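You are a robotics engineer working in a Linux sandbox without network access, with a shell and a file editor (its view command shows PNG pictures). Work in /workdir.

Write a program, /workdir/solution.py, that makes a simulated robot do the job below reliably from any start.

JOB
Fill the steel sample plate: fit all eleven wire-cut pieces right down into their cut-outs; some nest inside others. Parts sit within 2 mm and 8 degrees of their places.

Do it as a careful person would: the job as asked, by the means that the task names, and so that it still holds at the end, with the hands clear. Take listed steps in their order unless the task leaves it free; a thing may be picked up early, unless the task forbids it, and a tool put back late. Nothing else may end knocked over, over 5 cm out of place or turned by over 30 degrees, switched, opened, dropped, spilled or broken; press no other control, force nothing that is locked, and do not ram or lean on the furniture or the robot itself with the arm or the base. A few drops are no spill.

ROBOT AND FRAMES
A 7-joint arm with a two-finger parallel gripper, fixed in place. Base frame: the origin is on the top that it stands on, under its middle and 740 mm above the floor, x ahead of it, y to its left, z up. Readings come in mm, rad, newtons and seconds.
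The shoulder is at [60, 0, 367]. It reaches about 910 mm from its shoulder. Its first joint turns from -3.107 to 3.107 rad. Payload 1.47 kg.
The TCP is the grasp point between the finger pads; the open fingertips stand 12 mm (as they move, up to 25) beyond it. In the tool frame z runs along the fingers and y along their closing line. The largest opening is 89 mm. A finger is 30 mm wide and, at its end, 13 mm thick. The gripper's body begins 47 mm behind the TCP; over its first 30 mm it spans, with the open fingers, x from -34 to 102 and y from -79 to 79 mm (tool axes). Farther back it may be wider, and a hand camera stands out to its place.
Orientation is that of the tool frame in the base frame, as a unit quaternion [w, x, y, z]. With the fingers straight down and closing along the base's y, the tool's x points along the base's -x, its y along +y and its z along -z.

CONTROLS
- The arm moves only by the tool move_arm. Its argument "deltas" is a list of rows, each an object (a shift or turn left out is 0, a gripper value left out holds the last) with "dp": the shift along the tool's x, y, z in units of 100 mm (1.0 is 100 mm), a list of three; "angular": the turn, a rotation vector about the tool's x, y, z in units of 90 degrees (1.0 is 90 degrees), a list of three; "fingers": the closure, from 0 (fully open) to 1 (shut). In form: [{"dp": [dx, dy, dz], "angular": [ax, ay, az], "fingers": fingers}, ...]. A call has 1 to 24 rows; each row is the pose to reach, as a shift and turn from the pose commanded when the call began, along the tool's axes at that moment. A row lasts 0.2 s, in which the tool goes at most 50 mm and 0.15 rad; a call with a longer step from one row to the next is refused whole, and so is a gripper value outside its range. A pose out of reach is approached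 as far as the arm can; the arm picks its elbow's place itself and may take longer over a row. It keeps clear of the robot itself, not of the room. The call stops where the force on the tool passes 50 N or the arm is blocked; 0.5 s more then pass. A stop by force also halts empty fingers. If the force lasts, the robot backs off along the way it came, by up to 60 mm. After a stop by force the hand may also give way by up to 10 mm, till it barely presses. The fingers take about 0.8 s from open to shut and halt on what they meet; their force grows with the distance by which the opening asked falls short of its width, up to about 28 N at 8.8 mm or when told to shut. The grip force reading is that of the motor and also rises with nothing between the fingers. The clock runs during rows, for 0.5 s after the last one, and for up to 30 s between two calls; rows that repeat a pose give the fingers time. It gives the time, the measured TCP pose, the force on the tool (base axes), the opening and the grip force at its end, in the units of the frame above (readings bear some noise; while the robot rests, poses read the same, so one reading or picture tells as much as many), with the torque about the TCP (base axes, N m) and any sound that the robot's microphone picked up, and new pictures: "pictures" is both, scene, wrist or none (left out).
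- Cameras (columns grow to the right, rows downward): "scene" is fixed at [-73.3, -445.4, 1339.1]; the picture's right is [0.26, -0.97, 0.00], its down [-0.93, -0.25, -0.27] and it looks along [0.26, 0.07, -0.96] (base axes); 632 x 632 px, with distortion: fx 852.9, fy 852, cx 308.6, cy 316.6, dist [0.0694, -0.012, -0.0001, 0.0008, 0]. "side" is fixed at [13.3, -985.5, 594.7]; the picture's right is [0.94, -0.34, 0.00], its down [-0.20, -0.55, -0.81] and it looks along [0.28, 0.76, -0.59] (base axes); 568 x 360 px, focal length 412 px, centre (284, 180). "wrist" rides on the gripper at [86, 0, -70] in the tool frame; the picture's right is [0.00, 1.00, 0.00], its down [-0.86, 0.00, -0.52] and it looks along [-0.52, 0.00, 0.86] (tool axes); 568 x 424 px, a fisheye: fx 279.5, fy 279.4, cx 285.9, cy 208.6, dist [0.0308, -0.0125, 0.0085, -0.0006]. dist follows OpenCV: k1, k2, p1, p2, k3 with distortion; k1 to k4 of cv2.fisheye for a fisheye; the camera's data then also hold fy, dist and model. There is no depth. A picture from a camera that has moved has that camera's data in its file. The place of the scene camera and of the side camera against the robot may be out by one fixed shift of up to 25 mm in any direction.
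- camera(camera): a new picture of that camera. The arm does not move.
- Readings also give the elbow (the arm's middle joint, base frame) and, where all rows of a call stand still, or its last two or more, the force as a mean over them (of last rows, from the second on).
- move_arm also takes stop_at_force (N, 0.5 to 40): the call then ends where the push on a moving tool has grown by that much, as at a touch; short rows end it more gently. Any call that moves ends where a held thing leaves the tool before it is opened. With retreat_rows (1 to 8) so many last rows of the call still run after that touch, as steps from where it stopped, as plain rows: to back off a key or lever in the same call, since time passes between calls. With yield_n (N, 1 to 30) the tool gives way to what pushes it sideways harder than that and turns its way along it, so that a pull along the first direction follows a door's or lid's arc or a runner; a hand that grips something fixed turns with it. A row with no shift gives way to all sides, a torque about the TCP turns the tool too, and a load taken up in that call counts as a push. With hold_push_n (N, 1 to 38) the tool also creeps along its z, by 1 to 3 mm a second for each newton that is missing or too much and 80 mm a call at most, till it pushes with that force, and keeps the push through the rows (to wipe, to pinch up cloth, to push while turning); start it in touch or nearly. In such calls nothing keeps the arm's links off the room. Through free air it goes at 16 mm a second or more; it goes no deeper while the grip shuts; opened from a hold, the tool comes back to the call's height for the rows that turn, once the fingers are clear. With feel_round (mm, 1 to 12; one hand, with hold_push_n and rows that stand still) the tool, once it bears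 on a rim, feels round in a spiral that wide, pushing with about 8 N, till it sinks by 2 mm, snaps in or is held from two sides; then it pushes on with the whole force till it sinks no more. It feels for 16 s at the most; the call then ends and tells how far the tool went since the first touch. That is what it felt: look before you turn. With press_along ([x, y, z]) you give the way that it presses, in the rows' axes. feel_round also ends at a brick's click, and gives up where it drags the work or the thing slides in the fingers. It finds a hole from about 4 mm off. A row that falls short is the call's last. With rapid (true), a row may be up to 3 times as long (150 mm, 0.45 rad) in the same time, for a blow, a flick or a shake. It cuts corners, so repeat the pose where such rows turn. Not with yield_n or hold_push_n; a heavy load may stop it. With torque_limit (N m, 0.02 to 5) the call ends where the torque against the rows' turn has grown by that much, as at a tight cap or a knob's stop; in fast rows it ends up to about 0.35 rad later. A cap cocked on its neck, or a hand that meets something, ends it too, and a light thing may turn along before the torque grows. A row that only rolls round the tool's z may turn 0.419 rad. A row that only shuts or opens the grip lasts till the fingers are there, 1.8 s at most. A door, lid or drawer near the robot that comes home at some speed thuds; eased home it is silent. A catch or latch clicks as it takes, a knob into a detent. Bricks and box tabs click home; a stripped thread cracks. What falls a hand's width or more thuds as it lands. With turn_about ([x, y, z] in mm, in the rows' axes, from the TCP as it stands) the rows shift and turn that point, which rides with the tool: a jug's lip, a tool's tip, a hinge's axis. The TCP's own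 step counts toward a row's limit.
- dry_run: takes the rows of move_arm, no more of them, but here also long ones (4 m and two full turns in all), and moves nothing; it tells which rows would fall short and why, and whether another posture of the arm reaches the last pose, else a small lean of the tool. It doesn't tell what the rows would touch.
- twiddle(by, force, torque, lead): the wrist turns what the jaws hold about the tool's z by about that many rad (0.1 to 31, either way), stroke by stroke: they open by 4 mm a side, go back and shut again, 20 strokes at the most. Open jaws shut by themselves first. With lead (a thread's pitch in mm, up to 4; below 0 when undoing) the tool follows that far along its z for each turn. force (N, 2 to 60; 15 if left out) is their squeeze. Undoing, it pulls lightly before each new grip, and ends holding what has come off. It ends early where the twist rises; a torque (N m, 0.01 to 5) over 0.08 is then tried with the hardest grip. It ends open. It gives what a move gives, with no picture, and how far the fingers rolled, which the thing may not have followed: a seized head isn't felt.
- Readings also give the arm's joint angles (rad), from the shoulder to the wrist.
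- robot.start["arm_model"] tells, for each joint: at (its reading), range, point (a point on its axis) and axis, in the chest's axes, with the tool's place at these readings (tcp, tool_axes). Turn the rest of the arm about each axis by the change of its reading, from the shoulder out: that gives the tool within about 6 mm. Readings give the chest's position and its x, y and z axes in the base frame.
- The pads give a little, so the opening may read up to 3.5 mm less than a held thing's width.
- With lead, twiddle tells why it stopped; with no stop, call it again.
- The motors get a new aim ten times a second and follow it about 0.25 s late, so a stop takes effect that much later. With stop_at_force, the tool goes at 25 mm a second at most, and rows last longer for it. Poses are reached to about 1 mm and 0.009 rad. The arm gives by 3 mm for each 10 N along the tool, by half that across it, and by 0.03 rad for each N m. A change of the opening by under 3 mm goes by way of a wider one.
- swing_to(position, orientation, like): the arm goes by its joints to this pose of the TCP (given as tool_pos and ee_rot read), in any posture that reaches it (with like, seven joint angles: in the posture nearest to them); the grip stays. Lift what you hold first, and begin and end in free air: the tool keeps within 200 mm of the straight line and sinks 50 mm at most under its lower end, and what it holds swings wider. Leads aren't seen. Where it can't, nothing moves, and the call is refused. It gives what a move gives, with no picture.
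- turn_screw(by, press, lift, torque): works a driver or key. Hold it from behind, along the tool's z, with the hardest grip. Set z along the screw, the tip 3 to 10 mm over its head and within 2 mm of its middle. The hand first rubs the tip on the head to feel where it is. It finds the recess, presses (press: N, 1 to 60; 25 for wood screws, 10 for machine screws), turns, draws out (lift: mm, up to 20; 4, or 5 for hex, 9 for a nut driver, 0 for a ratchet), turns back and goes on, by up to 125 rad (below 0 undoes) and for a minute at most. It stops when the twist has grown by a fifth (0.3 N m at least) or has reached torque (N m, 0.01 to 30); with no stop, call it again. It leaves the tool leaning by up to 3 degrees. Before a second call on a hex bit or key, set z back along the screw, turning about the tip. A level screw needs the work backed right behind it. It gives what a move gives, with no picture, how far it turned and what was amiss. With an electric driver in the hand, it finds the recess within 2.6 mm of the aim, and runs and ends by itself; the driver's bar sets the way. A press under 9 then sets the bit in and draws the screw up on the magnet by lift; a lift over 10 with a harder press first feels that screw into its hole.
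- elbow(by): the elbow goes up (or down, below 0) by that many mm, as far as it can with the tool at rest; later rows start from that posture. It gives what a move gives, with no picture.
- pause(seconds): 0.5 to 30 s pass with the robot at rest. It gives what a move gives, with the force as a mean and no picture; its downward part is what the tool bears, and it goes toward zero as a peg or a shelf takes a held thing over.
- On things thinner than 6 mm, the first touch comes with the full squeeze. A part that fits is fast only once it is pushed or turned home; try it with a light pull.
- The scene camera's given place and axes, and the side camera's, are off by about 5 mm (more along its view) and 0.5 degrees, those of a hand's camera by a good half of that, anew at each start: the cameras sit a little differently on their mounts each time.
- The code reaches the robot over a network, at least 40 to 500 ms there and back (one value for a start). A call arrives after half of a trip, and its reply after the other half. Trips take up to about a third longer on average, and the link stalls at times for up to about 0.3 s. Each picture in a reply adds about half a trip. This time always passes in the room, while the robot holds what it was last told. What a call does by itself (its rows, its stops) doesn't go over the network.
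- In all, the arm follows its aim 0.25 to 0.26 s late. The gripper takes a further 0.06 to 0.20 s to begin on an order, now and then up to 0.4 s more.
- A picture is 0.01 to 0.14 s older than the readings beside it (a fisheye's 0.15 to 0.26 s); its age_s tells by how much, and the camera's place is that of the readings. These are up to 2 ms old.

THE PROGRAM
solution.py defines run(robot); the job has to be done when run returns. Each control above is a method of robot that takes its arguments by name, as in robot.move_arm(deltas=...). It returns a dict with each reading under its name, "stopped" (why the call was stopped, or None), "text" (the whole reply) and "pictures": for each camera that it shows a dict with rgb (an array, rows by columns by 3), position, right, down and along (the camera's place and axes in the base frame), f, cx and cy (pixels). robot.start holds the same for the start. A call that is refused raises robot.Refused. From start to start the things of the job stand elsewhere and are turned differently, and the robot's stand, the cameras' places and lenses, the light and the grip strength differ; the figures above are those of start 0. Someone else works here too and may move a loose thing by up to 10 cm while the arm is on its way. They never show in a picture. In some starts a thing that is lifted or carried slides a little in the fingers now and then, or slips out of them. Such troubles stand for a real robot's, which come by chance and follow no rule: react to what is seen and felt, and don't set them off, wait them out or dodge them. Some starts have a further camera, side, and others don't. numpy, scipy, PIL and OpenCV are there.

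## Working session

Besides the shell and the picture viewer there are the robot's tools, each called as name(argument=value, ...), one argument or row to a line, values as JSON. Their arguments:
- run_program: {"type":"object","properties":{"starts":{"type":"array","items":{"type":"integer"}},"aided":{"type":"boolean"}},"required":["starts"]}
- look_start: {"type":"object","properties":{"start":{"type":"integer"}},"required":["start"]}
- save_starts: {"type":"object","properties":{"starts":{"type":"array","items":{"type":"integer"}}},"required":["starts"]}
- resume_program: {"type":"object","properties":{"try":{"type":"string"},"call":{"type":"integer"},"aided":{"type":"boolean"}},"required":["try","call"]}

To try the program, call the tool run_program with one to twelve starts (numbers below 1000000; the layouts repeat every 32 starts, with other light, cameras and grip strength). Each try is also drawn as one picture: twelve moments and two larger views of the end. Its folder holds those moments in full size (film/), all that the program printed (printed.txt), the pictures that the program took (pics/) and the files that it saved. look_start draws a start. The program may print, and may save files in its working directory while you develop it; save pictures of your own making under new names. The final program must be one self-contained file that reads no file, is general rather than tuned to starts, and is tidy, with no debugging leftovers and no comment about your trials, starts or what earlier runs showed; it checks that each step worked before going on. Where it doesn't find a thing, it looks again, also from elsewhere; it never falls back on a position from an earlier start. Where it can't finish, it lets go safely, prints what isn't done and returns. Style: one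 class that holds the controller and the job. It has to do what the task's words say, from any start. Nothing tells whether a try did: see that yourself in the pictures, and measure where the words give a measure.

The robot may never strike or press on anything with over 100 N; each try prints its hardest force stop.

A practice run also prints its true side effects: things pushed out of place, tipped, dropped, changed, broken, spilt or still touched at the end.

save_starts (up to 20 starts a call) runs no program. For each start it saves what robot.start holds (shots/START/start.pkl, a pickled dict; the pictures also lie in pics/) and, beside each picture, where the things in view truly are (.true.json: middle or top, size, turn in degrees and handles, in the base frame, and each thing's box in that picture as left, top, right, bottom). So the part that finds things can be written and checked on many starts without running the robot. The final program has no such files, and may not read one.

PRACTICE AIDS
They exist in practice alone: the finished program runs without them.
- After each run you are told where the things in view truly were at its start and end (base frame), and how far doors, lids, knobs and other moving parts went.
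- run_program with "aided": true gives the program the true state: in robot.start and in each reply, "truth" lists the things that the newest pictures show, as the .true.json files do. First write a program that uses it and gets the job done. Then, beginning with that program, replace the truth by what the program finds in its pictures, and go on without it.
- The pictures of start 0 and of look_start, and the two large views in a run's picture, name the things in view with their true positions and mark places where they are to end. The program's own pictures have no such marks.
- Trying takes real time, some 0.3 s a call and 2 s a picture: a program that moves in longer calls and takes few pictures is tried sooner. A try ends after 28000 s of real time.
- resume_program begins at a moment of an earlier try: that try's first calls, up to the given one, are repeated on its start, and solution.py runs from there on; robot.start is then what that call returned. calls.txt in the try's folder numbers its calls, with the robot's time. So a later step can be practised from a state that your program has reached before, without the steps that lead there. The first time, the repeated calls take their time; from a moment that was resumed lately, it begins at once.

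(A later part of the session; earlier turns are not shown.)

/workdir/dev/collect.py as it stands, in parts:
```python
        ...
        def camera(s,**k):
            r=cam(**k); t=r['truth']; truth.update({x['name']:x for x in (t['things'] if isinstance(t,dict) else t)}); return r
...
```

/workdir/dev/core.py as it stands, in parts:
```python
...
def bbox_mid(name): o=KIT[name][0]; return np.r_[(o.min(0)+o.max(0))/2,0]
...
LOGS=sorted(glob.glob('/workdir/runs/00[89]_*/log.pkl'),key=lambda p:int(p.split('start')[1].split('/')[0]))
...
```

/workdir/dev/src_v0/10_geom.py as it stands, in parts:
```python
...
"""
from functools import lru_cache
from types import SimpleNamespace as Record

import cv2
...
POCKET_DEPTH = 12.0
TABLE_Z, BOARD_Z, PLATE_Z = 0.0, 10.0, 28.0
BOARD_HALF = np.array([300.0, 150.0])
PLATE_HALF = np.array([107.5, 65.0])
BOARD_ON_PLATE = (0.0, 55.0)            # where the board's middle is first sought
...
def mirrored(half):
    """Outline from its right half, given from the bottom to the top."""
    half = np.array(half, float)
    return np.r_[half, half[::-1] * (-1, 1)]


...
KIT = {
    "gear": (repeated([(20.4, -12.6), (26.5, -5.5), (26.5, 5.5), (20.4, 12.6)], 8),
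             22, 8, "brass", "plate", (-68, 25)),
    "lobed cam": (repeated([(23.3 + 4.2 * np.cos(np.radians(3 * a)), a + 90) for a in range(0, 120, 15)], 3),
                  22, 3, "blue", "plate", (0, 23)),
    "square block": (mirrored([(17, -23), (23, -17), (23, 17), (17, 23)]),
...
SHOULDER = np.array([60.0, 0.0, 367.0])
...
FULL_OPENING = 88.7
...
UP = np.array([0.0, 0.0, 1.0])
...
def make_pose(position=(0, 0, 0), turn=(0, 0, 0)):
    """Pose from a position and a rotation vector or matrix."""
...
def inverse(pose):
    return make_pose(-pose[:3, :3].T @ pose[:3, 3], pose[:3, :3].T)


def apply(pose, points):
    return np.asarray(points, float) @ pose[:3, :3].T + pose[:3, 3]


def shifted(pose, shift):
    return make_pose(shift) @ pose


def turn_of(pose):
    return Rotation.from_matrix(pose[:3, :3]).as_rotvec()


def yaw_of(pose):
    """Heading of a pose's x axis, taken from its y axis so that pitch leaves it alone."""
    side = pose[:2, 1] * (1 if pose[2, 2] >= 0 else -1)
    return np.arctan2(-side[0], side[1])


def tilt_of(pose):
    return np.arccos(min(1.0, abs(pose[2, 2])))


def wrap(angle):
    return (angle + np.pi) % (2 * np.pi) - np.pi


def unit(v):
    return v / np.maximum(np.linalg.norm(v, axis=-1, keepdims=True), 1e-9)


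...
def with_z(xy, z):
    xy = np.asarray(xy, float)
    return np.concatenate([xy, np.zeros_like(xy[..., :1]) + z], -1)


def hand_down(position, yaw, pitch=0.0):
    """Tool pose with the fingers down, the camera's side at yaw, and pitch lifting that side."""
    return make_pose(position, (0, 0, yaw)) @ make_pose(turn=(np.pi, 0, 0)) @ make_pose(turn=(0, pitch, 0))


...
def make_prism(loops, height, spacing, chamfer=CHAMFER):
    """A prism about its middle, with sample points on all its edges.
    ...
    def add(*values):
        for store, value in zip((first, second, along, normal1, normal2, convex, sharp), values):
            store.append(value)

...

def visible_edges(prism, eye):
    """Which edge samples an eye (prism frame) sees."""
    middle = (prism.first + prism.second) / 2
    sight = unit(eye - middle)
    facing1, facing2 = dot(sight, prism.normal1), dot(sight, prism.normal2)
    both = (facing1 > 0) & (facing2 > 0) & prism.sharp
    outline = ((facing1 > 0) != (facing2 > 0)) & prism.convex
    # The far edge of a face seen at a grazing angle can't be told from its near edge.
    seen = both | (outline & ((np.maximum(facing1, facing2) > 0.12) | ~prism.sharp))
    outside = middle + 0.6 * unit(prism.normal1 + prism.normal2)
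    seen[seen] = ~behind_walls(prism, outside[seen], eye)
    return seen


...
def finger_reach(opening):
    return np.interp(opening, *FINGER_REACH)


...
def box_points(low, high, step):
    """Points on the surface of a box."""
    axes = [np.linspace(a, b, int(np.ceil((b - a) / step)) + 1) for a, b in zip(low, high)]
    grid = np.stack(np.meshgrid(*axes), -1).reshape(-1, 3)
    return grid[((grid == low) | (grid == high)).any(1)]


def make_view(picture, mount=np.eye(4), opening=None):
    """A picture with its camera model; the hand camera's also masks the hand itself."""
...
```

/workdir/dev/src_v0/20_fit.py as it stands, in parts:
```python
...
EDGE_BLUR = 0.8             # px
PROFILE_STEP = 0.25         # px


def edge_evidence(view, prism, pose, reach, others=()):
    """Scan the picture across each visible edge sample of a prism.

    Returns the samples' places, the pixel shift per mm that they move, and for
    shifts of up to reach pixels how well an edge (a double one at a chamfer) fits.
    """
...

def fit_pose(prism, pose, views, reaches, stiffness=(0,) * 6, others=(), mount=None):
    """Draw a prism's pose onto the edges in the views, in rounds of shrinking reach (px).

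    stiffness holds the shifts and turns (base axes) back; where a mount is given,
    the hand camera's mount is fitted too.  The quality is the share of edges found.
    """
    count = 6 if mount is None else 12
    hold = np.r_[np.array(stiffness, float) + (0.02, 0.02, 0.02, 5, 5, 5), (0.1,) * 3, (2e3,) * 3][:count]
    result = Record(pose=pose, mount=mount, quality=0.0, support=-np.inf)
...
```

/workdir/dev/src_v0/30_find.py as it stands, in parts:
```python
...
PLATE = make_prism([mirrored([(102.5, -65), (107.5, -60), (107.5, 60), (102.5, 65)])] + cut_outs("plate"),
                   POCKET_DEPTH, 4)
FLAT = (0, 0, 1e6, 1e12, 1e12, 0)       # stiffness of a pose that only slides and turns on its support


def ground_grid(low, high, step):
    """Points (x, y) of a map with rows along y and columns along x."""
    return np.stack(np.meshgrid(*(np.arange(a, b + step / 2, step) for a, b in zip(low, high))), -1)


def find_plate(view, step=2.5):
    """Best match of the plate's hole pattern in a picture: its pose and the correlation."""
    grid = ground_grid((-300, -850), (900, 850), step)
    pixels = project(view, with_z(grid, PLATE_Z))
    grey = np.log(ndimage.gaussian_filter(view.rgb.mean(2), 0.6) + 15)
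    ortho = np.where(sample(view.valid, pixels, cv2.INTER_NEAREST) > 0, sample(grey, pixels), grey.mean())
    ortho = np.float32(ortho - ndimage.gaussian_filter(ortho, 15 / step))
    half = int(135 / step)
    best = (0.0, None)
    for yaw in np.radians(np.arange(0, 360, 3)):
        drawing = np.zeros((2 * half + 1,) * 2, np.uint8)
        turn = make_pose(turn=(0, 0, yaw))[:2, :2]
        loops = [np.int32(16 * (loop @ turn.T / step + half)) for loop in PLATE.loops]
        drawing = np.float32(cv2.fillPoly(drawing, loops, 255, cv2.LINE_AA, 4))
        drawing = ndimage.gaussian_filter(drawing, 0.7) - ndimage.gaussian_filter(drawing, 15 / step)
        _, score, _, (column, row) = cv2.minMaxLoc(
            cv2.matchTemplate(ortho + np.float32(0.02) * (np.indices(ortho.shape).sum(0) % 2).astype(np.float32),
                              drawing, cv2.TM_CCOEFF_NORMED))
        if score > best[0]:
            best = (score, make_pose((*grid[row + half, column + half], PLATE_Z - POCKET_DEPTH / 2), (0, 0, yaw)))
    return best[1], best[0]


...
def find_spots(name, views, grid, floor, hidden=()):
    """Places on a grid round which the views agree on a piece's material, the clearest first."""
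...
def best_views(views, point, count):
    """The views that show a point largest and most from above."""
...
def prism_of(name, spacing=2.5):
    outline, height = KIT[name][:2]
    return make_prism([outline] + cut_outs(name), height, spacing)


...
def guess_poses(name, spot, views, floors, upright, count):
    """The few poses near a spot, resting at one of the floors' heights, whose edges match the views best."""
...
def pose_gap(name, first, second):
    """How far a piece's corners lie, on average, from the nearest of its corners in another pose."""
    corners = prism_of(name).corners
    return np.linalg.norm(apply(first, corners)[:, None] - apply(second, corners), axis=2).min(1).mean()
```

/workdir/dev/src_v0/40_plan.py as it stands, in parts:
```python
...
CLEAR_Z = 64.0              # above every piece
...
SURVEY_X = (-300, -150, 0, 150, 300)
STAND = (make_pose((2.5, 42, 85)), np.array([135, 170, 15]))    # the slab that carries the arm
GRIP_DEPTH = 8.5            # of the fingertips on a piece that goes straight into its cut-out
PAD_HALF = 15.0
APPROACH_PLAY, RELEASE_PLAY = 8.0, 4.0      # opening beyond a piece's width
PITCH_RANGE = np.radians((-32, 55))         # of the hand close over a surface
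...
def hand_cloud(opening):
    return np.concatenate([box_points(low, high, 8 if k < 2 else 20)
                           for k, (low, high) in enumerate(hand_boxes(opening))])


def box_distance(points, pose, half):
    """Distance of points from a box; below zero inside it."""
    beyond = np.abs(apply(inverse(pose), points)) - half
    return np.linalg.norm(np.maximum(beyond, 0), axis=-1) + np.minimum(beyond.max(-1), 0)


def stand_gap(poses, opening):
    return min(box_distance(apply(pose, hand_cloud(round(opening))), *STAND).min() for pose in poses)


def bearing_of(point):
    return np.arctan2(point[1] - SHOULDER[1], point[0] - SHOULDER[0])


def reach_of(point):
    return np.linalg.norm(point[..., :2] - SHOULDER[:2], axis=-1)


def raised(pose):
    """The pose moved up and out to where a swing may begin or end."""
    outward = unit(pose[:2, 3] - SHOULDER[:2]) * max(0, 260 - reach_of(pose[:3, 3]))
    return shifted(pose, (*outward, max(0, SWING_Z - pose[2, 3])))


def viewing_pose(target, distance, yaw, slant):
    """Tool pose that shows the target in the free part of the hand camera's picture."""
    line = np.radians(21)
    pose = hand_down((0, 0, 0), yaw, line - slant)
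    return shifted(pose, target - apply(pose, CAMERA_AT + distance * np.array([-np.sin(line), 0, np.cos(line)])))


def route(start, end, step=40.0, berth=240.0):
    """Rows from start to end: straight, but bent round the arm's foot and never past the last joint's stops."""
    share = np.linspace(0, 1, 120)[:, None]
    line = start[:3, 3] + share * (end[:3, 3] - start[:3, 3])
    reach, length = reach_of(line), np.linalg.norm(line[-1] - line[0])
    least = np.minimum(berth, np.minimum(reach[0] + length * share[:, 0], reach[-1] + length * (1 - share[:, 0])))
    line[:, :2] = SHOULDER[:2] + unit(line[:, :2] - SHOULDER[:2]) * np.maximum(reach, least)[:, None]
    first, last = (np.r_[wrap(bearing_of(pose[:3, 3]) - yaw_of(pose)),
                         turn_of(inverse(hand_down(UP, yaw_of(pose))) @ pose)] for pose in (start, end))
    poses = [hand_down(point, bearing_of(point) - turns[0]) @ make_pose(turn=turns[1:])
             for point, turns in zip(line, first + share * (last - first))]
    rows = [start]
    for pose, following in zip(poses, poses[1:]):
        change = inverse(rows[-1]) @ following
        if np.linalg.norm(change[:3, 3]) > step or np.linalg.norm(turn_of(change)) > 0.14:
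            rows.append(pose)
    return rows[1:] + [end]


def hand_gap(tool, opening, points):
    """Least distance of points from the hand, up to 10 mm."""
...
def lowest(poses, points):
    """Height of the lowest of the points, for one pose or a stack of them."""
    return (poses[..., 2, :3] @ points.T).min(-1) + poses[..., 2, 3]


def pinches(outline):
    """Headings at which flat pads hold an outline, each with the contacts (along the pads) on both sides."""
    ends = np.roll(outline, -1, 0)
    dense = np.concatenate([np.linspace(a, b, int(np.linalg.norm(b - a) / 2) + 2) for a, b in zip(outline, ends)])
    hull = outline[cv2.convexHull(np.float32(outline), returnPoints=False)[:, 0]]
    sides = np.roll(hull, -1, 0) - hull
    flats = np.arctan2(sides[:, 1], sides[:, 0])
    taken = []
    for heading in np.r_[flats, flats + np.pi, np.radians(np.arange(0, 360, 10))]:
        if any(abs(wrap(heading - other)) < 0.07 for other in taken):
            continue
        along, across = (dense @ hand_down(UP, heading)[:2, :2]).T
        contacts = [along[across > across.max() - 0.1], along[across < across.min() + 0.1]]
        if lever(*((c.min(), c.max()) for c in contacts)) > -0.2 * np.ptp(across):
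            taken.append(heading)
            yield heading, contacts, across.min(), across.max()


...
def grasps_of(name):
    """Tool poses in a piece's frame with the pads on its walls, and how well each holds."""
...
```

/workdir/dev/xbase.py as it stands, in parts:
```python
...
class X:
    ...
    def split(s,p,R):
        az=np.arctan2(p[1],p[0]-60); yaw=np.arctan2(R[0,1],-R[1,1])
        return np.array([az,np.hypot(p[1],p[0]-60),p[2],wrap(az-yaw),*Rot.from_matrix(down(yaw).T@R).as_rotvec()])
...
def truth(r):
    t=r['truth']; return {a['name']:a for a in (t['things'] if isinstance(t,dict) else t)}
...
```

```bash
cd /workdir; cat runs/007_start0/printed.txt | head -70
```

```text
[ 335.14 -329.9    22.  ] 1.5675593443064426 [ 3.04  0.12 -0.44] [ 1.41 -3.04  7.42] 0.7186140774570985
{'stopped': None, 'text': 'would fall short: row 2 (row 2: the arm is stretched; short by 632.0 mm and 0.0 rad; no clear posture reaches the last pose from here)', 'would fall short': 'row 2 (row 2: the arm is stretched; short by 632.0 mm and 0.0 rad; no clear posture reaches the last pose from here)', 'truth': [{'name': 'gear', 'centre': [359.0, -37.0, 21.0], 'size': [53.0, 53.0, 22.0], 'yaw': 16.0, 'tilt': 0, 'foot_top_z': [10.0, 32.0]}, {'name': 'lobed cam', 'centre': [154.0, -583.0, 21.0], 'size': [51.0, 48.0, 22.0], 'yaw': -58.0, 'tilt': 0, 'foot_top_z': [10.0, 32.0]}, {'name': 'square block', 'centre': [284.0, -168.0, 21.0], 'size': [46.0, 46.0, 22.0], 'yaw': -16.0, 'tilt': 0, 'foot_top_z': [10.0, 32.0]}, {'name': 'star', 'centre': [445.0, -129.0, 16.0], 'size': [34.0, 32.0, 22.0], 'yaw': 26.0, 'tilt': 23, 'foot_top_z': [-3.0, 34.0]}, {'name': 'tee piece', 'centre': [190.0, -280.0, 21.0], 'size': [30.0, 29.0, 22.0], 'yaw': 40.0, 'tilt': 0, 'foot_top_z': [10.0, 32.0]}, {'name':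 'fir tree root', 'centre': [252.0, -659.0, 11.0], 'size': [28.0, 32.0, 22.0], 'yaw': 9.0, 'tilt': 90, 'foot_top_z': [-8.0, 29.0]}, {'name': 'flatted disc', 'centre': [314.0, -518.0, 21.0], 'size': [28.0, 22.0, 22.0], 'yaw': 99.0, 'tilt': 0, 'foot_top_z': [10.0, 32.0]}, {'name': 'octagon sleeve', 'centre': [178.0, -521.0, 26.0], 'size': [27.0, 27.0, 32.0], 'yaw': -85.0, 'tilt': 0, 'foot_top_z': [10.0, 42.0]}, {'name': 'hexagon', 'centre': [213.0, -127.0, 26.0], 'size': [21.0, 24.0, 32.0], 'yaw': 112.0, 'tilt': 0, 'foot_top_z': [10.0, 42.0]}, {'name': 'cross', 'centre': [373.0, -111.0, 26.0], 'size': [27.0, 27.0, 32.0], 'yaw': 157.0, 'tilt': 0, 'foot_top_z': [10.0, 42.0]}, {'name': 'round pin', 'centre': [338.0, -182.0, 31.0], 'size': [14.0, 14.0, 42.0], 'yaw': -50.0, 'tilt': 0, 'foot_top_z': [10.0, 52.0]}, {'name': 'sample plate', 'centre': [335.0, -330.0, 19.0], 'size': [215.0, 130.0, 18.0], 'yaw': 90.0, 'tilt': 0, 'foot_top_z': [10.0, 28.0]}, {'name': 'sample kit board', 'centre': [280.0, -330.0, 5.0], 'size': [600.0, 300.0, 10.0], 'yaw': 90.0, 'tilt': 0, 'foot_top_z': [0.0, 10.0]}], 'pictures': {}}
square block [ 284.81 -167.91   21.  ] 0.8457621971060563
grip 46.0 27.9 [-0.6, -0.6, -0.3]
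   hand lift flat [-0.46  0.12  0.  ] [-0.    0.   -0.12] 0.83 free [-0.49  0.11  0.08] [ 0.26  0.23 -0.04] 0.83 [0.11, -0.19, -0.59]
   hand above flat [-1.49 -0.19  0.  ] [-0.   -0.   -0.98] 0.27 free [-1.38 -0.81  0.13] [0.56 2.01 0.72] 0.24 [0.11, 0.3, -0.04]
  try 0 0 0 start err [-0.92  0.17  0.08] ok True end [  0.18  -0.43 -11.42] F [0.9, -0.2, 0.3] [-0.01, 0.02, 0.01] 0.1
   hand after flat [ 2.51  0.35 -0.01] [-0.   -0.   -1.39] 0.39 free [ 3.05  0.96 -0.64] [-4.26  3.33 -2.49] 0.43 [-0.12, 0.07, 0.09]
  try 0.8 0 0 start err [ 0.11 -0.64  0.25] ok True end [  0.01  -0.24 -11.85] F [0.4, -0.4, -0.3] [-0.01, 0.01, -0.01] 0.1
   hand after flat [-2.24  0.13  0.  ] [0.   0.   1.29] 0.26 free [-2.15  0.32  0.11] [-1.94  2.26  0.34] 0.27 [-0.27, 0.18, 0.3]
  try 0 0.8 0 start err [ 0.09 -0.14 -0.06] ok True end [  0.19  -0.24 -11.76] F [0.2, -0.1, 0.2] [-0.02, 0.0, 0.02] 0.1
   hand after flat [-0.5  -1.39  0.  ] [0.01 0.   2.98] 0.27 free [ 0.86 -1.32 -2.51] [5.67 0.91 4.69] 0.27 [0.14, 0.06, -0.07]
  try 1.4 0 0 start err [-0.21 -0.54  0.29] ok True end [ -0.51   0.66 -12.01] F [0.7, 0.9, 0.2] [0.01, 0.02, 0.04] 0.1
   hand after flat [-0.4  -0.41  0.  ] [0.   0.   0.39] 0.24 free [-0.99 -2.    1.03] [ 6.98 -1.59  6.2 ] 0.29 [-0.12, 0.07, -0.11]
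  try 0 -1.4 0 start err [-0.29  0.9   0.25] ok True end [  0.51   0.1  -11.15] F [0.0, 1.4, 0.9] [0.0, -0.01, 0.01] 0.1
   hand after flat [-1.19  1.44  0.  ] [-0.   -0.   -1.77] 0.21 free [ 0.11  1.51 -2.46] [-0.43 -1.7  -2.13] 0.22 [0.14, -0.13, 0.2]
  try 0 0 2 start err [-0.34 -0.6   1.03] ok True end [ -0.34  -0.3  -11.17] F [-0.1, 0.4, 0.5] [0.01, 0.04, -0.03] 0.1
   hand after flat [-0.8  -1.14  0.  ] [0.   0.   1.61] 0.25 free [ 3.32 -2.59 -6.34] [5.42 0.1  5.51] 0.27 [0.13, 0.02, 0.18]
  try 0 0 -4 start err [0.16 0.53 0.63] ok True end [ -1.14  -0.17 -10.27] F [0.1, -0.6, 0.3] [-0.01, 0.0, 0.02] 0.1
   hand after flat [ 0.09 -1.34  0.  ] [0.02 0.01 9.53] 0.26 free [ 0.62 -1.22 -0.61] [-1.77  3.77  9.73] 0.28 [0.06, 0.29, 0.17]
  try -2 0 0 start err [ 0.44  0.68 -0.14] ok True end [  0.34   0.88 -11.14] F [-0.1, -0.4, 0.2] [-0.04, -0.02, 0.02] 0.1
   hand after flat [-0.57  1.14  0.  ] [ 0.   -0.    2.97] 0.28 free [ 1.32  0.48 -2.57] [6.35 2.12 6.83] 0.36 [-0.18, 0.03, -0.01]
  try 0 2.5 0 start err [ 0.02  0.53 -0.22] ok True end [ -0.18  -0.47 -11.72] F [0.4, 0.7, 0.6] [-0.02, -0.01, 0.0] 0.1
   hand after flat [ 0.33 -1.46 -0.  ] [ 0.   -0.    1.13] 0.28 free [ 3.2  -2.36 -4.94] [ 4.86 -4.45  4.48] 0.25 [0.03, -0.11, -0.16]
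  try 0 0 0 start err [-0.94 -0.08 -0.5 ] ok True end [  0.06   0.52 -11.4 ] F [-0.1, 0.3, -0.4] [-0.02, 0.01, 0.03] 0.1
flatted disc [ 317.75 -517.07   21.  ] 0.8915022122160059
grip 22.1 28.4 [-1.0, -1.3, 0.1]
   hand lift flat [-0.34 -0.11 -0.  ] [ 0.    0.   -0.56] 0.99 free [ 0.19 -0.24 -0.61] [0.89 0.06 1.22] 0.99 [0.5, 0.08, -0.72]
   hand above flat [ 0.32  0.05 -0.  ] [-0.    0.   -0.67] 0.88 free [ 0.95  0.   -0.62] [0.62 1.66 0.57] 0.97 [0.13, 0.08, -1.03]
  try 0 0 0 start err [-0.16  0.06  0.26] ok False end [-0.66 -0.24 -1.54] F [-0.6, 0.6, 0.6] [0.01, 0.06, 0.02] 22.1
     feel end [ -1.06   0.06 -10.24] F [-0.6, 0.1, 2.1] 159.3 stopped in row 3: it sank and bears again, or is held from two sides; the commanded pose is now the measured one
   hand after flat [-0.15  0.05 -0.  ] [ 0.01 -0.   -1.62] 0.85 free [ 0.68  0.01 -0.88] [ 0.93  1.43 -0.39] 0.90 [-0.05, 0.1, -1.01]
  try 0.8 0 0 start err [ 0.19 -0.17  0.57] ok True end [ -0.91  -0.27 -10.33] F [-5.8, 0.5, 4.5] [-0.03, 0.11, 0.06] 22.1
   hand after flat [ 0.01 -0.1  -0.  ] [-0.   -0.    1.72] 0.90 free [ 0.78 -0.2  -0.84] [1.26 1.29 3.71] 0.97 [0.37, -0.23, -1.06]
  try 0 0.8 0 start err [-0.11  0.73  0.08] ok True end [  0.29  -0.17 -10.12] F [-0.9, 0.2, 2.0] [0.01, 0.04, 0.03] 22.1
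   hand after flat [-0.08 -0.   -0.  ] [ 0.    0.   -0.26] 0.82 free [ 1.23 -0.41 -1.29] [2.05 1.64 4.  ] 0.88 [-0.11, 0.26, -0.95]
  try 1.4 0 0 start err [ 0.21 -0.45  0.44] ok True end [ -0.39  -1.15 -10.36] F [-2.7, 0.9, 3.3] [-0.02, 0.04, -0.02] 22.1
   hand after flat [0.09 0.03 0.  ] [-0.   -0.    0.45] 0.90 free [ 0.88 -0.07 -0.86] [1.19 1.42 2.49] 0.97 [0.06, 0.12, -0.89]
  try 0 -1.4 0 start err [ 0.25 -0.06  0.17] ok False end [ 0.75 -0.26 -0.33] F [0.4, -1.3, -0.1] [0.01, -0.03, -0.02] 22.1
     feel end [ -2.35   0.34 -10.23] F [0.2, -0.5, 1.2] 192.7 stopped in row 3: it sank and bears again, or is held from two sides; the commanded pose is now the measured one
   hand after flat [-0.15  0.07 -0.  ] [ 0.01 -0.   -1.29] 0.82 free [ 0.58  0.13 -0.77] [ 0.38  1.46 -0.66] 0.89 [0.01, 0.15, -0.98]
  try 0 0 2 start err [ 0.11 -0.19 -0.91] ok False end [-0.29 -0.19 -1.61] F [0.1, 0.2, 0.8] [0.02, -0.01, -0.02] 22.1
     feel end [ -0.89   0.51 -10.81] F [-0.3, 0.6, 1.7] 202.0 stopped in row 3: it sank and bears again, or is held from two sides; the commanded pose is now the measured one
   hand after flat [-0.36  0.05 -0.  ] [ 0.01 -0.01 -2.31] 0.70 free [ 1.   -0.01 -1.47] [-0.35  1.17 -3.45] 0.90 [0.19, 0.01, -0.98]
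  try 0 0 -4 start err [ 0.5   0.57 -0.36] ok False end [ 1.   -0.13 -1.06] F [-0.8, -0.1, 1.0] [0.02, -0.03, -0.02] 22.1
     feel end [-2.8  -1.03 -4.26] F [0.2, 0.2, 0.2] 216.3 stopped in row 3: it sank and bears again, or is held from two sides; the commanded pose is now the measured one
   hand after flat [-0.42  0.5  -0.01] [-0.24 -0.37 -9.09] 0.60 free [ 0.89 -0.48 -1.96] [ 3.1  -1.38  3.43] 0.93 [0.05, -0.07, -0.86]
  try -2 0 0 start err [-0.55 -0.79  0.6 ] ok False end [ 0.75 -0.89 -2.1 ] F [-1.3, -0.2, 0.6] [0.02, 0.0, 0.03] 22.1
     feel end [-2.05  2.51 -4.1 ] F [1.1, 0.9, 1.0] 234.2 stopped in row 3: it sank and bears again, or is held from two sides; the commanded pose is now the measured one
   hand after flat [-1.4  -0.47  0.02] [-0.01 -0.3  -9.07] 0.59 free [ 0.72 -0.66 -2.92] [ 0.54 -2.01 -6.14] 0.77 [0.07, 0.08, -0.92]
  try 0 2.5 0 start err [-0.52 -0.61 -0.63] ok False end [ 1.08 -1.21 -3.23] F [-1.1, -0.2, -0.3] [0.03, -0.01, 0.01] 22.1
   hand after flat [-1.    0.2  -0.02] [-0.02  0.    1.22] 0.50 free [ 2.48 -0.44 -3.64] [2.82 1.72 6.46] 0.83 [-0.24, 0.05, -0.67]
  try 0 0 0 start err [-0.38  0.42  0.52] ok False end [ 0.62  0.12 -3.68] F [-0.1, 0.2, 0.4] [-0.01, 0.0, 0.02] 22.1
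gear [360.05 -36.92  21.  ] 0.8381876180149924
grip 50.9 27.7 [-0.2, 0.3, 0.3]
   hand lift flat [-0.13  0.13  0.  ] [ 0.   -0.    0.12] 0.80 free [ 0.15  0.16 -0.36] [-0.13 -0.35  0.09] 0.80 [0.17, 0.06, -1.64]
   hand above flat [ 0.06 -0.02  0.  ] [-0.    0.    0.09] 0.75 free [ 0.72  0.   -0.72] [-0.08  0.24  0.07] 0.79 [-0.07, -0.19, -1.64]
  try 0 0 0 start err [ 1.33  0.56 -0.24] ok False end [ 1.73 -1.04  0.06] F [-2.0, 3.9, 10.9] [0.13, 0.04, 0.02] 50.9
     feel end [ 0.33  0.16 -7.64] F [-0.1, -0.8, -1.2] 287.5 stopped in row 3: it sank and bears again, or is held from two sides; the commanded pose is now the measured one
   hand after flat [-0.03 -0.04 -0.  ] [ 0.    0.   -0.02] 0.74 free [ 0.61 -0.01 -0.81] [ 0.06 -0.44 -0.  ] 0.79 [0.28, -0.47, -1.83]
  try 0.8 0 0 start err [-0.13 -0.09  0.25] ok False end [ 0.07  0.01 -0.65] F [-0.5, 0.4, -1.9] [-0.01, 0.02, 0.02] 50.9
     feel end [-0.33  0.41 -8.05] F [0.0, -0.1, -2.3] 297.7 stopped in row 3: it sank and bears again, or is held from two sides; the commanded pose is now the measured one
   hand after flat [-0.29  0.02 -0.  ] [-0.   -0.    0.01] 0.72 free [ 0.72  0.05 -1.05] [0.13 0.58 0.09] 0.77 [0.21, 0.02, -1.77]
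  try 0 0.8 0 start err [-0.59 -0.93 -0.85] ok True end [-0.39 -0.63 -8.05] F [0.5, -0.2, -2.1] [-0.04, 0.01, 0.04] 50.9
   hand after flat [-0.15  0.   -0.  ] [ 0.   -0.   -0.01] 0.72 free [ 0.88  0.02 -0.99] [0.1  1.   0.01] 0.78 [0.14, 0.14, -1.94]
  try 1.4 0 0 start err [ 0.17 -0.19 -1.11] ok False end [ 0.07 -0.79 -0.61] F [-0.2, -0.2, 0.6] [-0.03, -0.02, 0.03] 50.9
     feel end [-0.83  1.11 -8.21] F [0.6, 1.0, -0.4] 317.7 stopped in row 3: it sank and bears again, or is held from two sides; the commanded pose is now the measured one
   hand after flat [-0.09 -0.01 -0.  ] [-0.    0.   -0.09] 0.71 free [ 0.97  0.01 -1.11] [0.18 0.58 0.02] 0.79 [0.14, 0.14, -2.04]
  try 0 -1.4 0 start err [-0.22  0.58  0.09] ok False end [ 0.38 -0.92 -0.51] F [-3.0, 3.3, 11.0] [0.18, 0.02, -0.01] 50.9
     feel end [ 0.98  1.78 -7.91] F [0.5, -0.7, -1.2] 330.2 stopped in row 3: it sank and bears again, or is held from two sides; the commanded pose is now the measured one
```

```bash
cd /workdir; python3 - <<'E'
import re
def sub(f,a,b):
    s=open(f).read(); assert s.count(a)==1,(f,a,s.count(a)); open(f,'w').write(s.replace(a,b))
sub('src/10_geom.py','TABLE_Z, BOARD_Z, PLATE_Z = 0.0, 10.0, 28.0','TABLE_Z, BOARD_Z, FLOOR_Z, PLATE_Z = 0.0, 10.0, 18.0, 28.0')
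sub('src/10_geom.py','''def visible_edges(prism, eye):''','''def inside(prism, points):
    """Which points (prism frame) lie in the prism's metal."""
    gap = points[:, None, :2] - prism.starts
    share = gap[..., 1] / (prism.spans[:, 1] + 1e-9)
    crossings = ((share >= 0) & (share < 1) & (share * prism.spans[:, 0] > gap[..., 0])).sum(1)
    return (crossings % 2 == 1) & (np.abs(points[:, 2]) < prism.height / 2)


def visible_edges(prism, eye):''')
sub('src/30_find.py','''FLAT = (0, 0, 1e6, 1e12, 1e12, 0)       # stiffness of a pose that only slides and turns on its support
''','''BOARD = make_prism([mirrored([BOARD_HALF * (1, -1), BOARD_HALF])], BOARD_Z - TABLE_Z, 10, 0.0)
''')
sub('src/20_fit.py','''PROFILE_STEP = 0.25         # px
''','''PROFILE_STEP = 0.25         # px

# Stiffness of a pose in a fit, for its three shifts and three turns.
FREE = (0, 0, 0, 0, 0, 0)
FLAT = (0, 0, 1e6, 1e12, 1e12, 0)
SLIDING = (0, 0, 1e6, 1e12, 1e12, 1e12)
PINCHED = (0, 0, 0, 1e12, 0, 1e12)
''')
sub('src/20_fit.py','stiffness=(0,) * 6','stiffness=FREE')
sub('src/30_find.py','''    half = int(135 / step)
    best = (0.0, None)
''','''    ortho[::2] += 0.04          # no stretch of the map may be quite blank, or its correlation is undefined
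    half = int(135 / step)
    best = (0.0, None)
''')
sub('src/30_find.py','''cv2.minMaxLoc(
            cv2.matchTemplate(ortho + np.float32(0.02) * (np.indices(ortho.shape).sum(0) % 2).astype(np.float32),
                              drawing, cv2.TM_CCOEFF_NORMED))''','''cv2.minMaxLoc(cv2.matchTemplate(ortho, drawing, cv2.TM_CCOEFF_NORMED))''')
sub('src/30_find.py','ortho[::2] += 0.04 ','ortho[::2] += 0.02 ')
sub('src/40_plan.py','''def viewing_pose(''','''def backed_off(tool, points):
    """The pose drawn back, upward along its pads, until points that ride with it are above every piece."""
    way = unit(UP - tool[2, 1] * tool[:3, 1])
    return shifted(tool, way * max(25, (CLEAR_Z - lowest(tool, points)) / way[2]))


def roll_of(tool):
    """About what the last joint reads at a pose."""
    return wrap(bearing_of(tool[:3, 3]) - yaw_of(tool))


def viewing_pose(''')
sub('src/40_plan.py','''(np.r_[wrap(bearing_of(pose[:3, 3]) - yaw_of(pose)),
                         turn_of(inverse(hand_down(UP, yaw_of(pose))) @ pose)] for pose in (start, end))''','''(np.r_[roll_of(pose), turn_of(inverse(hand_down(UP, yaw_of(pose))) @ pose)] for pose in (start, end))''')
E
cat > src/50_ctrl.py <<'E'
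# ---------------------------------------------------------------- the job


class PlateFiller:
    """Controller and job.  A step that doesn't work out raises RuntimeError with what was seen or felt."""

    def __init__(self, robot):
        self.robot = robot
        self.reading = robot.start
        self.arm = {key: np.array(value, float) for key, value in robot.start["arm_model"].items()}
        self.mount = np.eye(4)          # error of the hand camera's mount
        self.bias = np.zeros(3)         # tool place by the pictures less that by the readings
        self.aim = self.tool()          # the pose last commanded
        self.plate = self.board = None
        self.fixtures = []              # boxes (pose, half size) that the hand keeps off
        self.poses = {}                 # of the pieces, as last seen or held
        self.astray = set(KIT)          # pieces that have to be sought
        self.seated = set()
        self.held = None                # the hold in force: name, width, grasp (tool in the piece's frame), origin

    # ------------------------------------------------------------ arm

    def tool(self):
        w, x, y, z = self.reading["ee_rot"]
        return make_pose(self.reading["tool_pos"] + self.bias, Rotation.from_quat([x, y, z, w]).as_matrix())

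    def joints(self):
        return np.array(self.reading["joint angles"], float)

    def forward(self, joints):
        """Tool pose, and a point on each joint's axis with its direction."""
        turns = Rotation.from_rotvec(unit(self.arm["axis"]) * (joints - self.arm["at"])[:, None]).as_matrix()
        turn, shift = np.eye(3), SHOULDER * UP
        points, axes = [], []
        for joint, point, axis in zip(turns, self.arm["point"], self.arm["axis"]):
            points.append(turn @ point + shift)
            axes.append(turn @ axis)
            shift = shift + turn @ (point - joint @ point)
            turn = turn @ joint
        pose = make_pose(turn @ self.arm["tcp"] + shift, turn @ self.arm["tool_axes"].T)
        return pose, np.array(points), np.array(axes)

    def solve(self, pose, near=None):
        """Joint angles for a tool pose with the elbow up, clear of their limits, or None."""
        if near is None:
            bearing = np.arctan2(*(pose[:2, 3] - 100 * pose[:2, 2] - SHOULDER[:2])[::-1])
            near = np.array([bearing, 0.4, 0, 2.3, 0, 0.5, wrap(bearing - yaw_of(pose))])
        low, high = self.arm["range"].T + np.array([[0.25] * 3 + [0.05] + [0.25] * 3]) * [[1], [-1]]
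        joints = np.array(near, float)
        for k in range(40):
            joints = np.clip(joints, low, high)
            now, points, axes = self.forward(joints)
            error = np.r_[pose[:3, 3] - now[:3, 3], 300 * turn_of(pose @ inverse(now))]
            if k > 8 and np.linalg.norm(error) < 0.5:
                return joints if abs(joints[2]) < 0.8 and joints[1] > -0.7 else None
            jacobian = np.r_[np.cross(axes, now[:3, 3] - points).T, 300 * axes.T]
            rest = np.array([0, 0, 30, 0, 6, 0, 0]) * (1 if k < 8 else 0.05)
            step = np.linalg.solve(jacobian.T @ jacobian + np.diag(rest ** 2 + 4),
                                   jacobian.T @ error - rest ** 2 * joints)
            joints = joints + step * min(1, 0.4 / np.abs(step).max())
        return None

    def take(self, reading):
        """Take in a reply, and make sure that a held piece is still between the fingers."""
        self.reading = reading
        if self.held:
            name = self.held.name
            self.poses[name] = self.tool() @ inverse(self.held.grasp)
            if reading["width"] < self.held.width - 6:
                self.held, self.aim = None, self.tool()
                raise RuntimeError("it slipped out of the fingers")

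    def send(self, poses, opening=None, **options):
        """One call of move_arm through poses; returns whether it ran to its end."""
        rows = []
        for pose in poses:
            step = inverse(self.aim) @ pose
            rows.append({"dp": (step[:3, 3] / 100).tolist(), "angular": (turn_of(step) / (np.pi / 2)).tolist()})
            if opening is not None:
                rows[-1]["fingers"] = float(np.clip(1 - opening / FULL_OPENING, 0, 1))
        self.take(self.robot.move_arm(deltas=rows, **options))
        miss = inverse(poses[-1]) @ self.tool()
        arrived = (not self.reading["stopped"] and np.linalg.norm(miss[:3, 3]) < 6
                   and np.linalg.norm(turn_of(miss)) < 0.04)
        self.aim = poses[-1] if arrived else self.tool()
        return arrived

    def follow(self, poses, opening=None, **options):
        return all(self.send(poses[k:k + 24], opening, **options) for k in range(0, len(poses), 24))

    def move(self, pose, step=35.0, opening=None, **options):
        """Straight move in rows of step mm."""
        shift, turn = pose[:3, 3] - self.aim[:3, 3], turn_of(inverse(self.aim) @ pose)
        count = int(max(np.linalg.norm(shift) / step, np.linalg.norm(turn) / 0.13)) + 1
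        return self.follow([shifted(self.aim, shift * k / count) @ make_pose(turn=turn * k / count)
                            for k in range(1, count + 1)], opening, **options)

    def set_opening(self, opening):
        self.send([self.aim], opening)

    def swing(self, pose, joints):
        x, y, z, w = Rotation.from_matrix(pose[:3, :3]).as_quat().tolist()
        self.take(self.robot.swing_to(position=(pose[:3, 3] - self.bias).tolist(),
                                      orientation=[w, x, y, z], like=joints.tolist()))
        self.aim = self.tool() if self.reading["stopped"] else pose
        return not self.reading["stopped"]

    def load(self):
        """Points of the hand and of what it holds, in the tool frame."""
        cloud = hand_cloud(round(self.reading["width"]))
        if not self.held:
            return cloud
        return np.r_[cloud, apply(inverse(self.held.grasp), prism_of(self.held.name).corners)]

    def back_off(self):
        if not self.move(backed_off(self.aim, self.load()), step=15):
            raise RuntimeError(f"the hand didn't come up ({self.reading['stopped']})")

    def travel(self, pose):
        """Go from one pose above the pieces to another; a held piece stays low if it can."""
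        joints = self.solve(pose)
        if joints is None:
            raise RuntimeError("no posture reaches the pose")
        load = self.load()

        def path():
            return [shifted(row, UP * max(0, CLEAR_Z - lowest(row, load)))
                    for row in route(self.aim, pose, 25 if self.held else 40)]

        near = self.held or np.abs(joints - self.joints()).max() < 0.6
        if near and stand_gap(path(), load) > min(15, stand_gap([self.aim, pose], load) - 1) and self.follow(path()):
            return
        self.move(raised(self.aim))
        joints = self.solve(raised(pose), joints)
        if joints is None or not self.swing(raised(pose), joints) or not self.follow(path()):
            raise RuntimeError(f"the arm fell short ({self.reading['stopped']})")

    # ------------------------------------------------------------ looking

    def look(self):
        """A picture from the hand camera at rest; its place also corrects the aim and the readings."""
        self.take(self.robot.pause(seconds=0.5))
        picture = self.robot.camera(camera="wrist")["pictures"]["wrist"]
        view = make_view(picture, self.mount, self.reading["width"])
        self.bias = self.bias + 0.5 * (view.hand[:3, 3] - self.tool()[:3, 3])
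        miss = inverse(self.aim) @ view.hand
        self.aim = self.aim @ make_pose(0.5 * miss[:3, 3], 0.5 * turn_of(miss))
        return view

    def look_at(self, target, distance, turn=0.0, slant=0.0):
        """A view of a point from about that distance, slant from the vertical and turn from outboard."""
        for change in np.radians((0, 10, -10, 20, -20, 30, 40, 50)):
            for extra in (0, 30, 60, 100):
                pose = viewing_pose(target, distance + extra, bearing_of(target) + turn, slant + change)
                if (lowest(pose, self.load()) > CLEAR_Z and stand_gap([pose], self.load()) > 25
                        and self.solve(pose) is not None and self.solve(raised(pose)) is not None):
                    self.travel(pose)
                    return [self.look()]
        return []

    def look_round(self, target, distance):
        return sum((self.look_at(target, distance, *way) for way in ((-0.7, 0.6), (0, 0.05), (0.7, 0.6))), [])

    def look_round_plate(self, plate):
        ways = ((-1.6, 0.3, 35), (-0.5, 0.6, -35), (0.7, 0.3, -35), (2.0, 0.45, 35))
        return sum((self.look_at(apply(plate, (x, 0, 6)), 150, turn, slant) for turn, slant, x in ways), [])

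    def sight_plate(self):
        """Rough pose of the plate from the fixed camera, with the arm moved aside where it hides it."""
        best, score = find_plate(make_view(self.robot.camera(camera="scene")["pictures"]["scene"]))
        bearing = bearing_of(self.aim[:3, 3])
        for aside in sorted((-0.9, 0.0, 0.9), key=lambda b: abs(abs(b - bearing) - 1.0)):
            if score > 0.6:
                break
            self.travel(hand_down(SHOULDER + (330 * np.cos(aside), 330 * np.sin(aside), -100), aside))
            seen = find_plate(make_view(self.robot.camera(camera="scene")["pictures"]["scene"]))
            best, score = max((best, score), seen, find_plate(self.look()), key=lambda found: found[1])
        return best

    def calibrate(self):
        """Fit the plate's pose and the hand camera's mount together, from views all round the plate."""
        views = self.look_at(self.sight_plate()[:3, 3], 230)
        plate, score = find_plate(views[0]) if views else (None, 0)
        if score < 0.5:
            raise RuntimeError("the plate wasn't found")
        views += self.look_round_plate(plate)
        fit = fit_pose(PLATE, plate, views, (12, 8, 5, 3, 2, 2), FLAT, mount=self.mount)
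        if fit.quality < 0.45:
            raise RuntimeError("the plate's edges don't fit the pictures")
        self.plate, self.mount = fit.pose, fit.mount
        self.board = self.plate @ make_pose((*BOARD_ON_PLATE, BOARD_Z / 2 - self.plate[2, 3]))
        return views

    def survey(self, margin):
        """Look over the board and the table round it, and find every piece that isn't seated."""
        spots = [apply(self.board, (x * (0.8 + margin / 400), y * (35 + margin), 17))
                 for y, xs in ((-1, SURVEY_X), (1, SURVEY_X[::-1])) for x in xs]
        views = sum((self.look_at(spot, 220) for spot in [self.plate[:3, 3]] + spots), [])
        self.board = fit_pose(BOARD, self.board, views, (8, 4, 2), FLAT).pose
        self.fixtures = [(make_pose((0, 0, TABLE_Z - 50)), (2000, 2000, 50)), (STAND[0], STAND[1] + 6),
                         (self.board, (*BOARD_HALF + 1, BOARD_Z / 2)),
                         (self.plate, (*PLATE_HALF + 1, POCKET_DEPTH / 2))]
        grid = apply(self.board, with_z(ground_grid(-BOARD_HALF - margin, BOARD_HALF + margin, 3), 0))[..., :2]
        self.recognise([name for name in KIT if name not in self.seated], views, grid)

    # ------------------------------------------------------------ finding pieces

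    def others(self, name, point, reach=90.0):
        """Prisms and poses of the plate and the other known pieces near a point."""
        solids = [(PLATE, self.plate)] + [(prism_of(other), pose) for other, pose in self.poses.items()
                                          if other != name and other not in self.astray]
        return [(prism, pose) for prism, pose in solids if np.linalg.norm(pose[:3, 3] - point) < reach + prism.radius]

    def plate_gap(self, points):
        """Level distance of points from the plate."""
        return box_distance(points, self.plate, (*PLATE_HALF, 1000))

    def has_room(self, name, pose):
        """Whether a piece could be at a pose, with nothing else there."""
        core = apply(pose, 0.75 * prism_of(name).first)
        filled = (core[:, 2] < TABLE_Z) | (box_distance(core, self.board, (*BOARD_HALF, BOARD_Z / 2)) < 0)
        for prism, other in self.others(name, pose[:3, 3], 40):
            filled |= inside(prism, apply(inverse(other), core))
        return filled.mean() < 0.05

    def identify(self, name, views, spots, upright):
        """The best fit of a piece at one of the spots, or None."""
        best = None
        for spot in spots:
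            near, others = best_views(views, spot, 4), self.others(name, spot)
            floors = (TABLE_Z, BOARD_Z) if self.plate_gap(spot) > 10 else (BOARD_Z, *FLOOR_Z + np.r_[0, 10, 22, 32])
            for guess in guess_poses(name, spot, near[:3], floors, upright, 2 if upright else 6) if near else ():
                fit = fit_pose(prism_of(name), guess, near, (5, 3, 2), FLAT if upright else FREE, others)
                if (fit.quality > (0.6 if upright else 0.5) and (not best or fit.support > best.support)
                        and self.has_room(name, fit.pose)):
                    best = fit
            if best and best.quality > 0.7:
                break
        return best

    def spots_of(self, name, views, grid):
        """Where to try a piece: where its material shows, and for a grey one on the plate where it was last."""
        if KIT[name][3] not in ("steel", "black"):
            return list(find_spots(name, views, grid, BOARD_Z)[:3]) + list(find_spots(name, views, grid, PLATE_Z)[:1])
        hidden = [apply(self.plate, np.r_[PLATE.corners, PLATE.corners - 6 * UP] * (1.02, 1.03, 1)),
                  apply(STAND[0], box_points(-STAND[1], STAND[1], 60))]
        spots = list(find_spots(name, views, grid, BOARD_Z, hidden)[:5])
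        if name in self.poses:
            round_it = self.poses[name][:2, 3] + ground_grid((-54, -54), (54, 54), 18).reshape(-1, 2)
            round_it = with_z(round_it[np.argsort(np.linalg.norm(round_it - round_it.mean(0), axis=1))], PLATE_Z + 10)
            spots += list(round_it[self.plate_gap(round_it) < 25][:37])
        return spots

    def recognise(self, names, views, grid):
        """Find pieces in views of a stretch of ground: first those that stand upright, then the rest."""
        self.astray |= set(names)
        spots = {name: self.spots_of(name, views, grid) for name in names}
        for upright in (True, False):
            for name in [name for name in names if name in self.astray]:
                taken = [self.poses[other][:2, 3] for other in set(KIT) - self.astray - self.seated]
                free = [spot for spot in spots[name] if all(np.linalg.norm(spot[:2] - at) > 12 for at in taken)]
                fit = self.identify(name, views, free, upright)
                if fit:
                    self.note(name, fit.pose)

    def note(self, name, pose):
        """Record a pose, with the piece's top taken as the end that points up, or the way it toppled."""
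        last = self.poses.get(name)
        if tilt_of(pose) < 1.0:
            top = UP
        elif last is None:
            local = apply(inverse(self.board), pose[:3, 3])[:2]
            top = self.board[:3, :2] @ (local - np.clip(local, 20 - BOARD_HALF, BOARD_HALF - 20))
        else:
            top = last[:3, 2] if tilt_of(last) > 0.7 else (pose[:3, 3] - last[:3, 3]) * (1, 1, 0)
        self.poses[name] = pose if pose[:3, 2] @ top >= 0 else pose @ make_pose(turn=(0, np.pi, 0))
        self.astray.discard(name)

    def seek(self, name):
        """Look for a piece round its last place, then everywhere."""
        if name in self.poses:
            last = self.poses[name][:2, 3]
            views = self.look_round(with_z(last, PLATE_Z), 190)
            self.recognise([name], views, ground_grid(last - 140, last + 140, 3))
        for margin in (80, 200):
            if name in self.astray:
                self.survey(margin)
        if name in self.astray:
            raise RuntimeError("it wasn't found")

    def inspect(self, name):
        """Take a piece's pose afresh from close views all round it."""
        pose = self.poses[name]
        views = self.look_round(pose[:3, 3], 140)
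        fit = self.identify(name, views, [pose[:3, 3]], False)
        if not fit:
            raise RuntimeError("it doesn't show where it was")
        self.note(name, fit.pose)

    def is_seated(self, name, views):
        seat = self.seat(name)
        fit = fit_pose(prism_of(name), seat, views, (4, 3, 2), (300, 300, 0, 1e4, 1e4, 1e4),
                       self.others(name, seat[:3, 3]))
        return fit.quality > 0.45 and abs(fit.pose[2, 3] - seat[2, 3]) < 1.5

    # ------------------------------------------------------------ planning

    def seat(self, name):
        """The pose where a piece belongs."""
        height, (host, at) = KIT[name][1], KIT[name][4:]
        while host != "plate":
            host, at = KIT[host][4:]
        return self.plate @ make_pose((*at, FLOOR_Z + height / 2 - self.plate[2, 3]))

    def obstacles(self, name):
        return np.concatenate([apply(pose, np.r_[prism.first, prism.second])
                               for prism, pose in self.others(name, self.plate[:3, 3], np.inf)])

    def room(self, tool, width, play, points):
        """Least distance from anything, up to 10 mm, of a hand that comes down to a pose and grips or lets go."""
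        above = backed_off(tool, hand_cloud(round(width)))
        between = shifted(tool, (above[:3, 3] - tool[:3, 3]) / 2)
        gap = 10.0
        for pose, opening in ((tool, width + play), (tool, width), (between, width + play), (above, width + play)):
            cloud = apply(pose, hand_cloud(round(opening)))
            gap = min(gap, hand_gap(pose, opening, points), *(box_distance(cloud, *box).min() for box in self.fixtures))
            if gap < 0:
                break
        return gap

    def reaches(self, tool, width):
        """Whether the arm can come down to a pose in one posture."""
        joints = self.solve(tool)
        above = backed_off(tool, hand_cloud(round(width)))
        return joints is not None and all(self.solve(pose, joints) is not None for pose in (above, raised(above)))

    def free_spots(self, name, points):
        """A few clear places on the board, well within reach."""
        spots = apply(self.board, with_z(ground_grid(40 - BOARD_HALF, BOARD_HALF - 40, 20), 5)).reshape(-1, 3)
        gaps = np.minimum(np.linalg.norm(spots[:, None, :2] - points[::5, :2], axis=2).min(1), self.plate_gap(spots))
        merit = (np.minimum(gaps, 70) - 0.2 * np.maximum(np.abs(reach_of(spots) - 400), 90)
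                 - 0.02 * np.linalg.norm(spots - self.poses[name][:3, 3], axis=1))
        chosen = []
        for k in np.argsort(-merit):
            if gaps[k] > prism_of(name).radius + 12 and all(np.linalg.norm(spots[k] - spot) > 50 for spot in chosen):
                chosen.append(spots[k])
        return chosen[:5]

    def goals(self, name, step, grasp, spots):
        """Poses to which a step may bring a piece: its seats, or spots on the board, upright or still lying."""
        if step == "seat":
            fold = min(KIT[name][2], 12)
            return [self.seat(name) @ make_pose(turn=(0, 0, 2 * np.pi * k / fold)) for k in range(fold)]
        if step == "stand":
            pitch = np.clip(np.arctan2(grasp[2, 0], -grasp[2, 2]), *PITCH_RANGE)
            lie, turns = hand_down(UP, 0, pitch) @ inverse(grasp), (0, 0.8, -0.8, 1.6, -1.6, 2.4, -2.4)
        else:
            lie = self.poses[name]
            turns = np.array([0, 0.8, -0.8]) + np.pi - np.arctan2(lie[1, 2], lie[0, 2])
        lie = make_pose(turn=lie[:3, :3])
        lie[2, 3] = -lowest(lie, prism_of(name).corners)
        return [make_pose(spot, (0, 0, bearing_of(spot) + turn)) @ lie for spot in spots for turn in turns]

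    def plan(self, name):
        """The next step with a piece: into its seat if a grasp allows it, else upright or turned on the board."""
        piece, grasps, points = self.poses[name], grasps_of(name), self.obstacles(name)
        tools, corners = piece @ grasps.poses, prism_of(name).corners
        usable = ((tools[:, 2, 2] < -0.5) & (np.abs(tools[:, 2, 1]) < 0.53)
                  & (tip_height(tools, grasps.width) > lowest(piece, corners) + 1))
        unrighted = np.abs(grasps.pitch - np.clip(grasps.pitch, *PITCH_RANGE))
        steps = {"seat": (grasps.pitch == 0) & (grasps.depth == GRIP_DEPTH) & ((grasps.arm > 2.5) | (KIT[name][2] > 12)),
                 "stand": (unrighted < 0.25) & (tip_height(grasps.poses, grasps.width) > corners[:, 2].min() + 2),
                 "turn": np.full(len(tools), tilt_of(piece) > 0.7)}
        spots = self.free_spots(name, points)
        for step, allowed in steps.items():
            merit = grasps.merit + 3 * tools[:, 2, 2] ** 2 - (8 * unrighted if step == "stand" else 0)
            best = {}               # for each attitude of the hand, its best grasp
            for k in np.flatnonzero(usable & allowed)[np.argsort(-merit[usable & allowed])]:
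                attitude = tuple(np.round(tools[k, :3, :2].ravel(), 2))
                if merit[k] + 3 > best.get(attitude, (-np.inf,))[0]:
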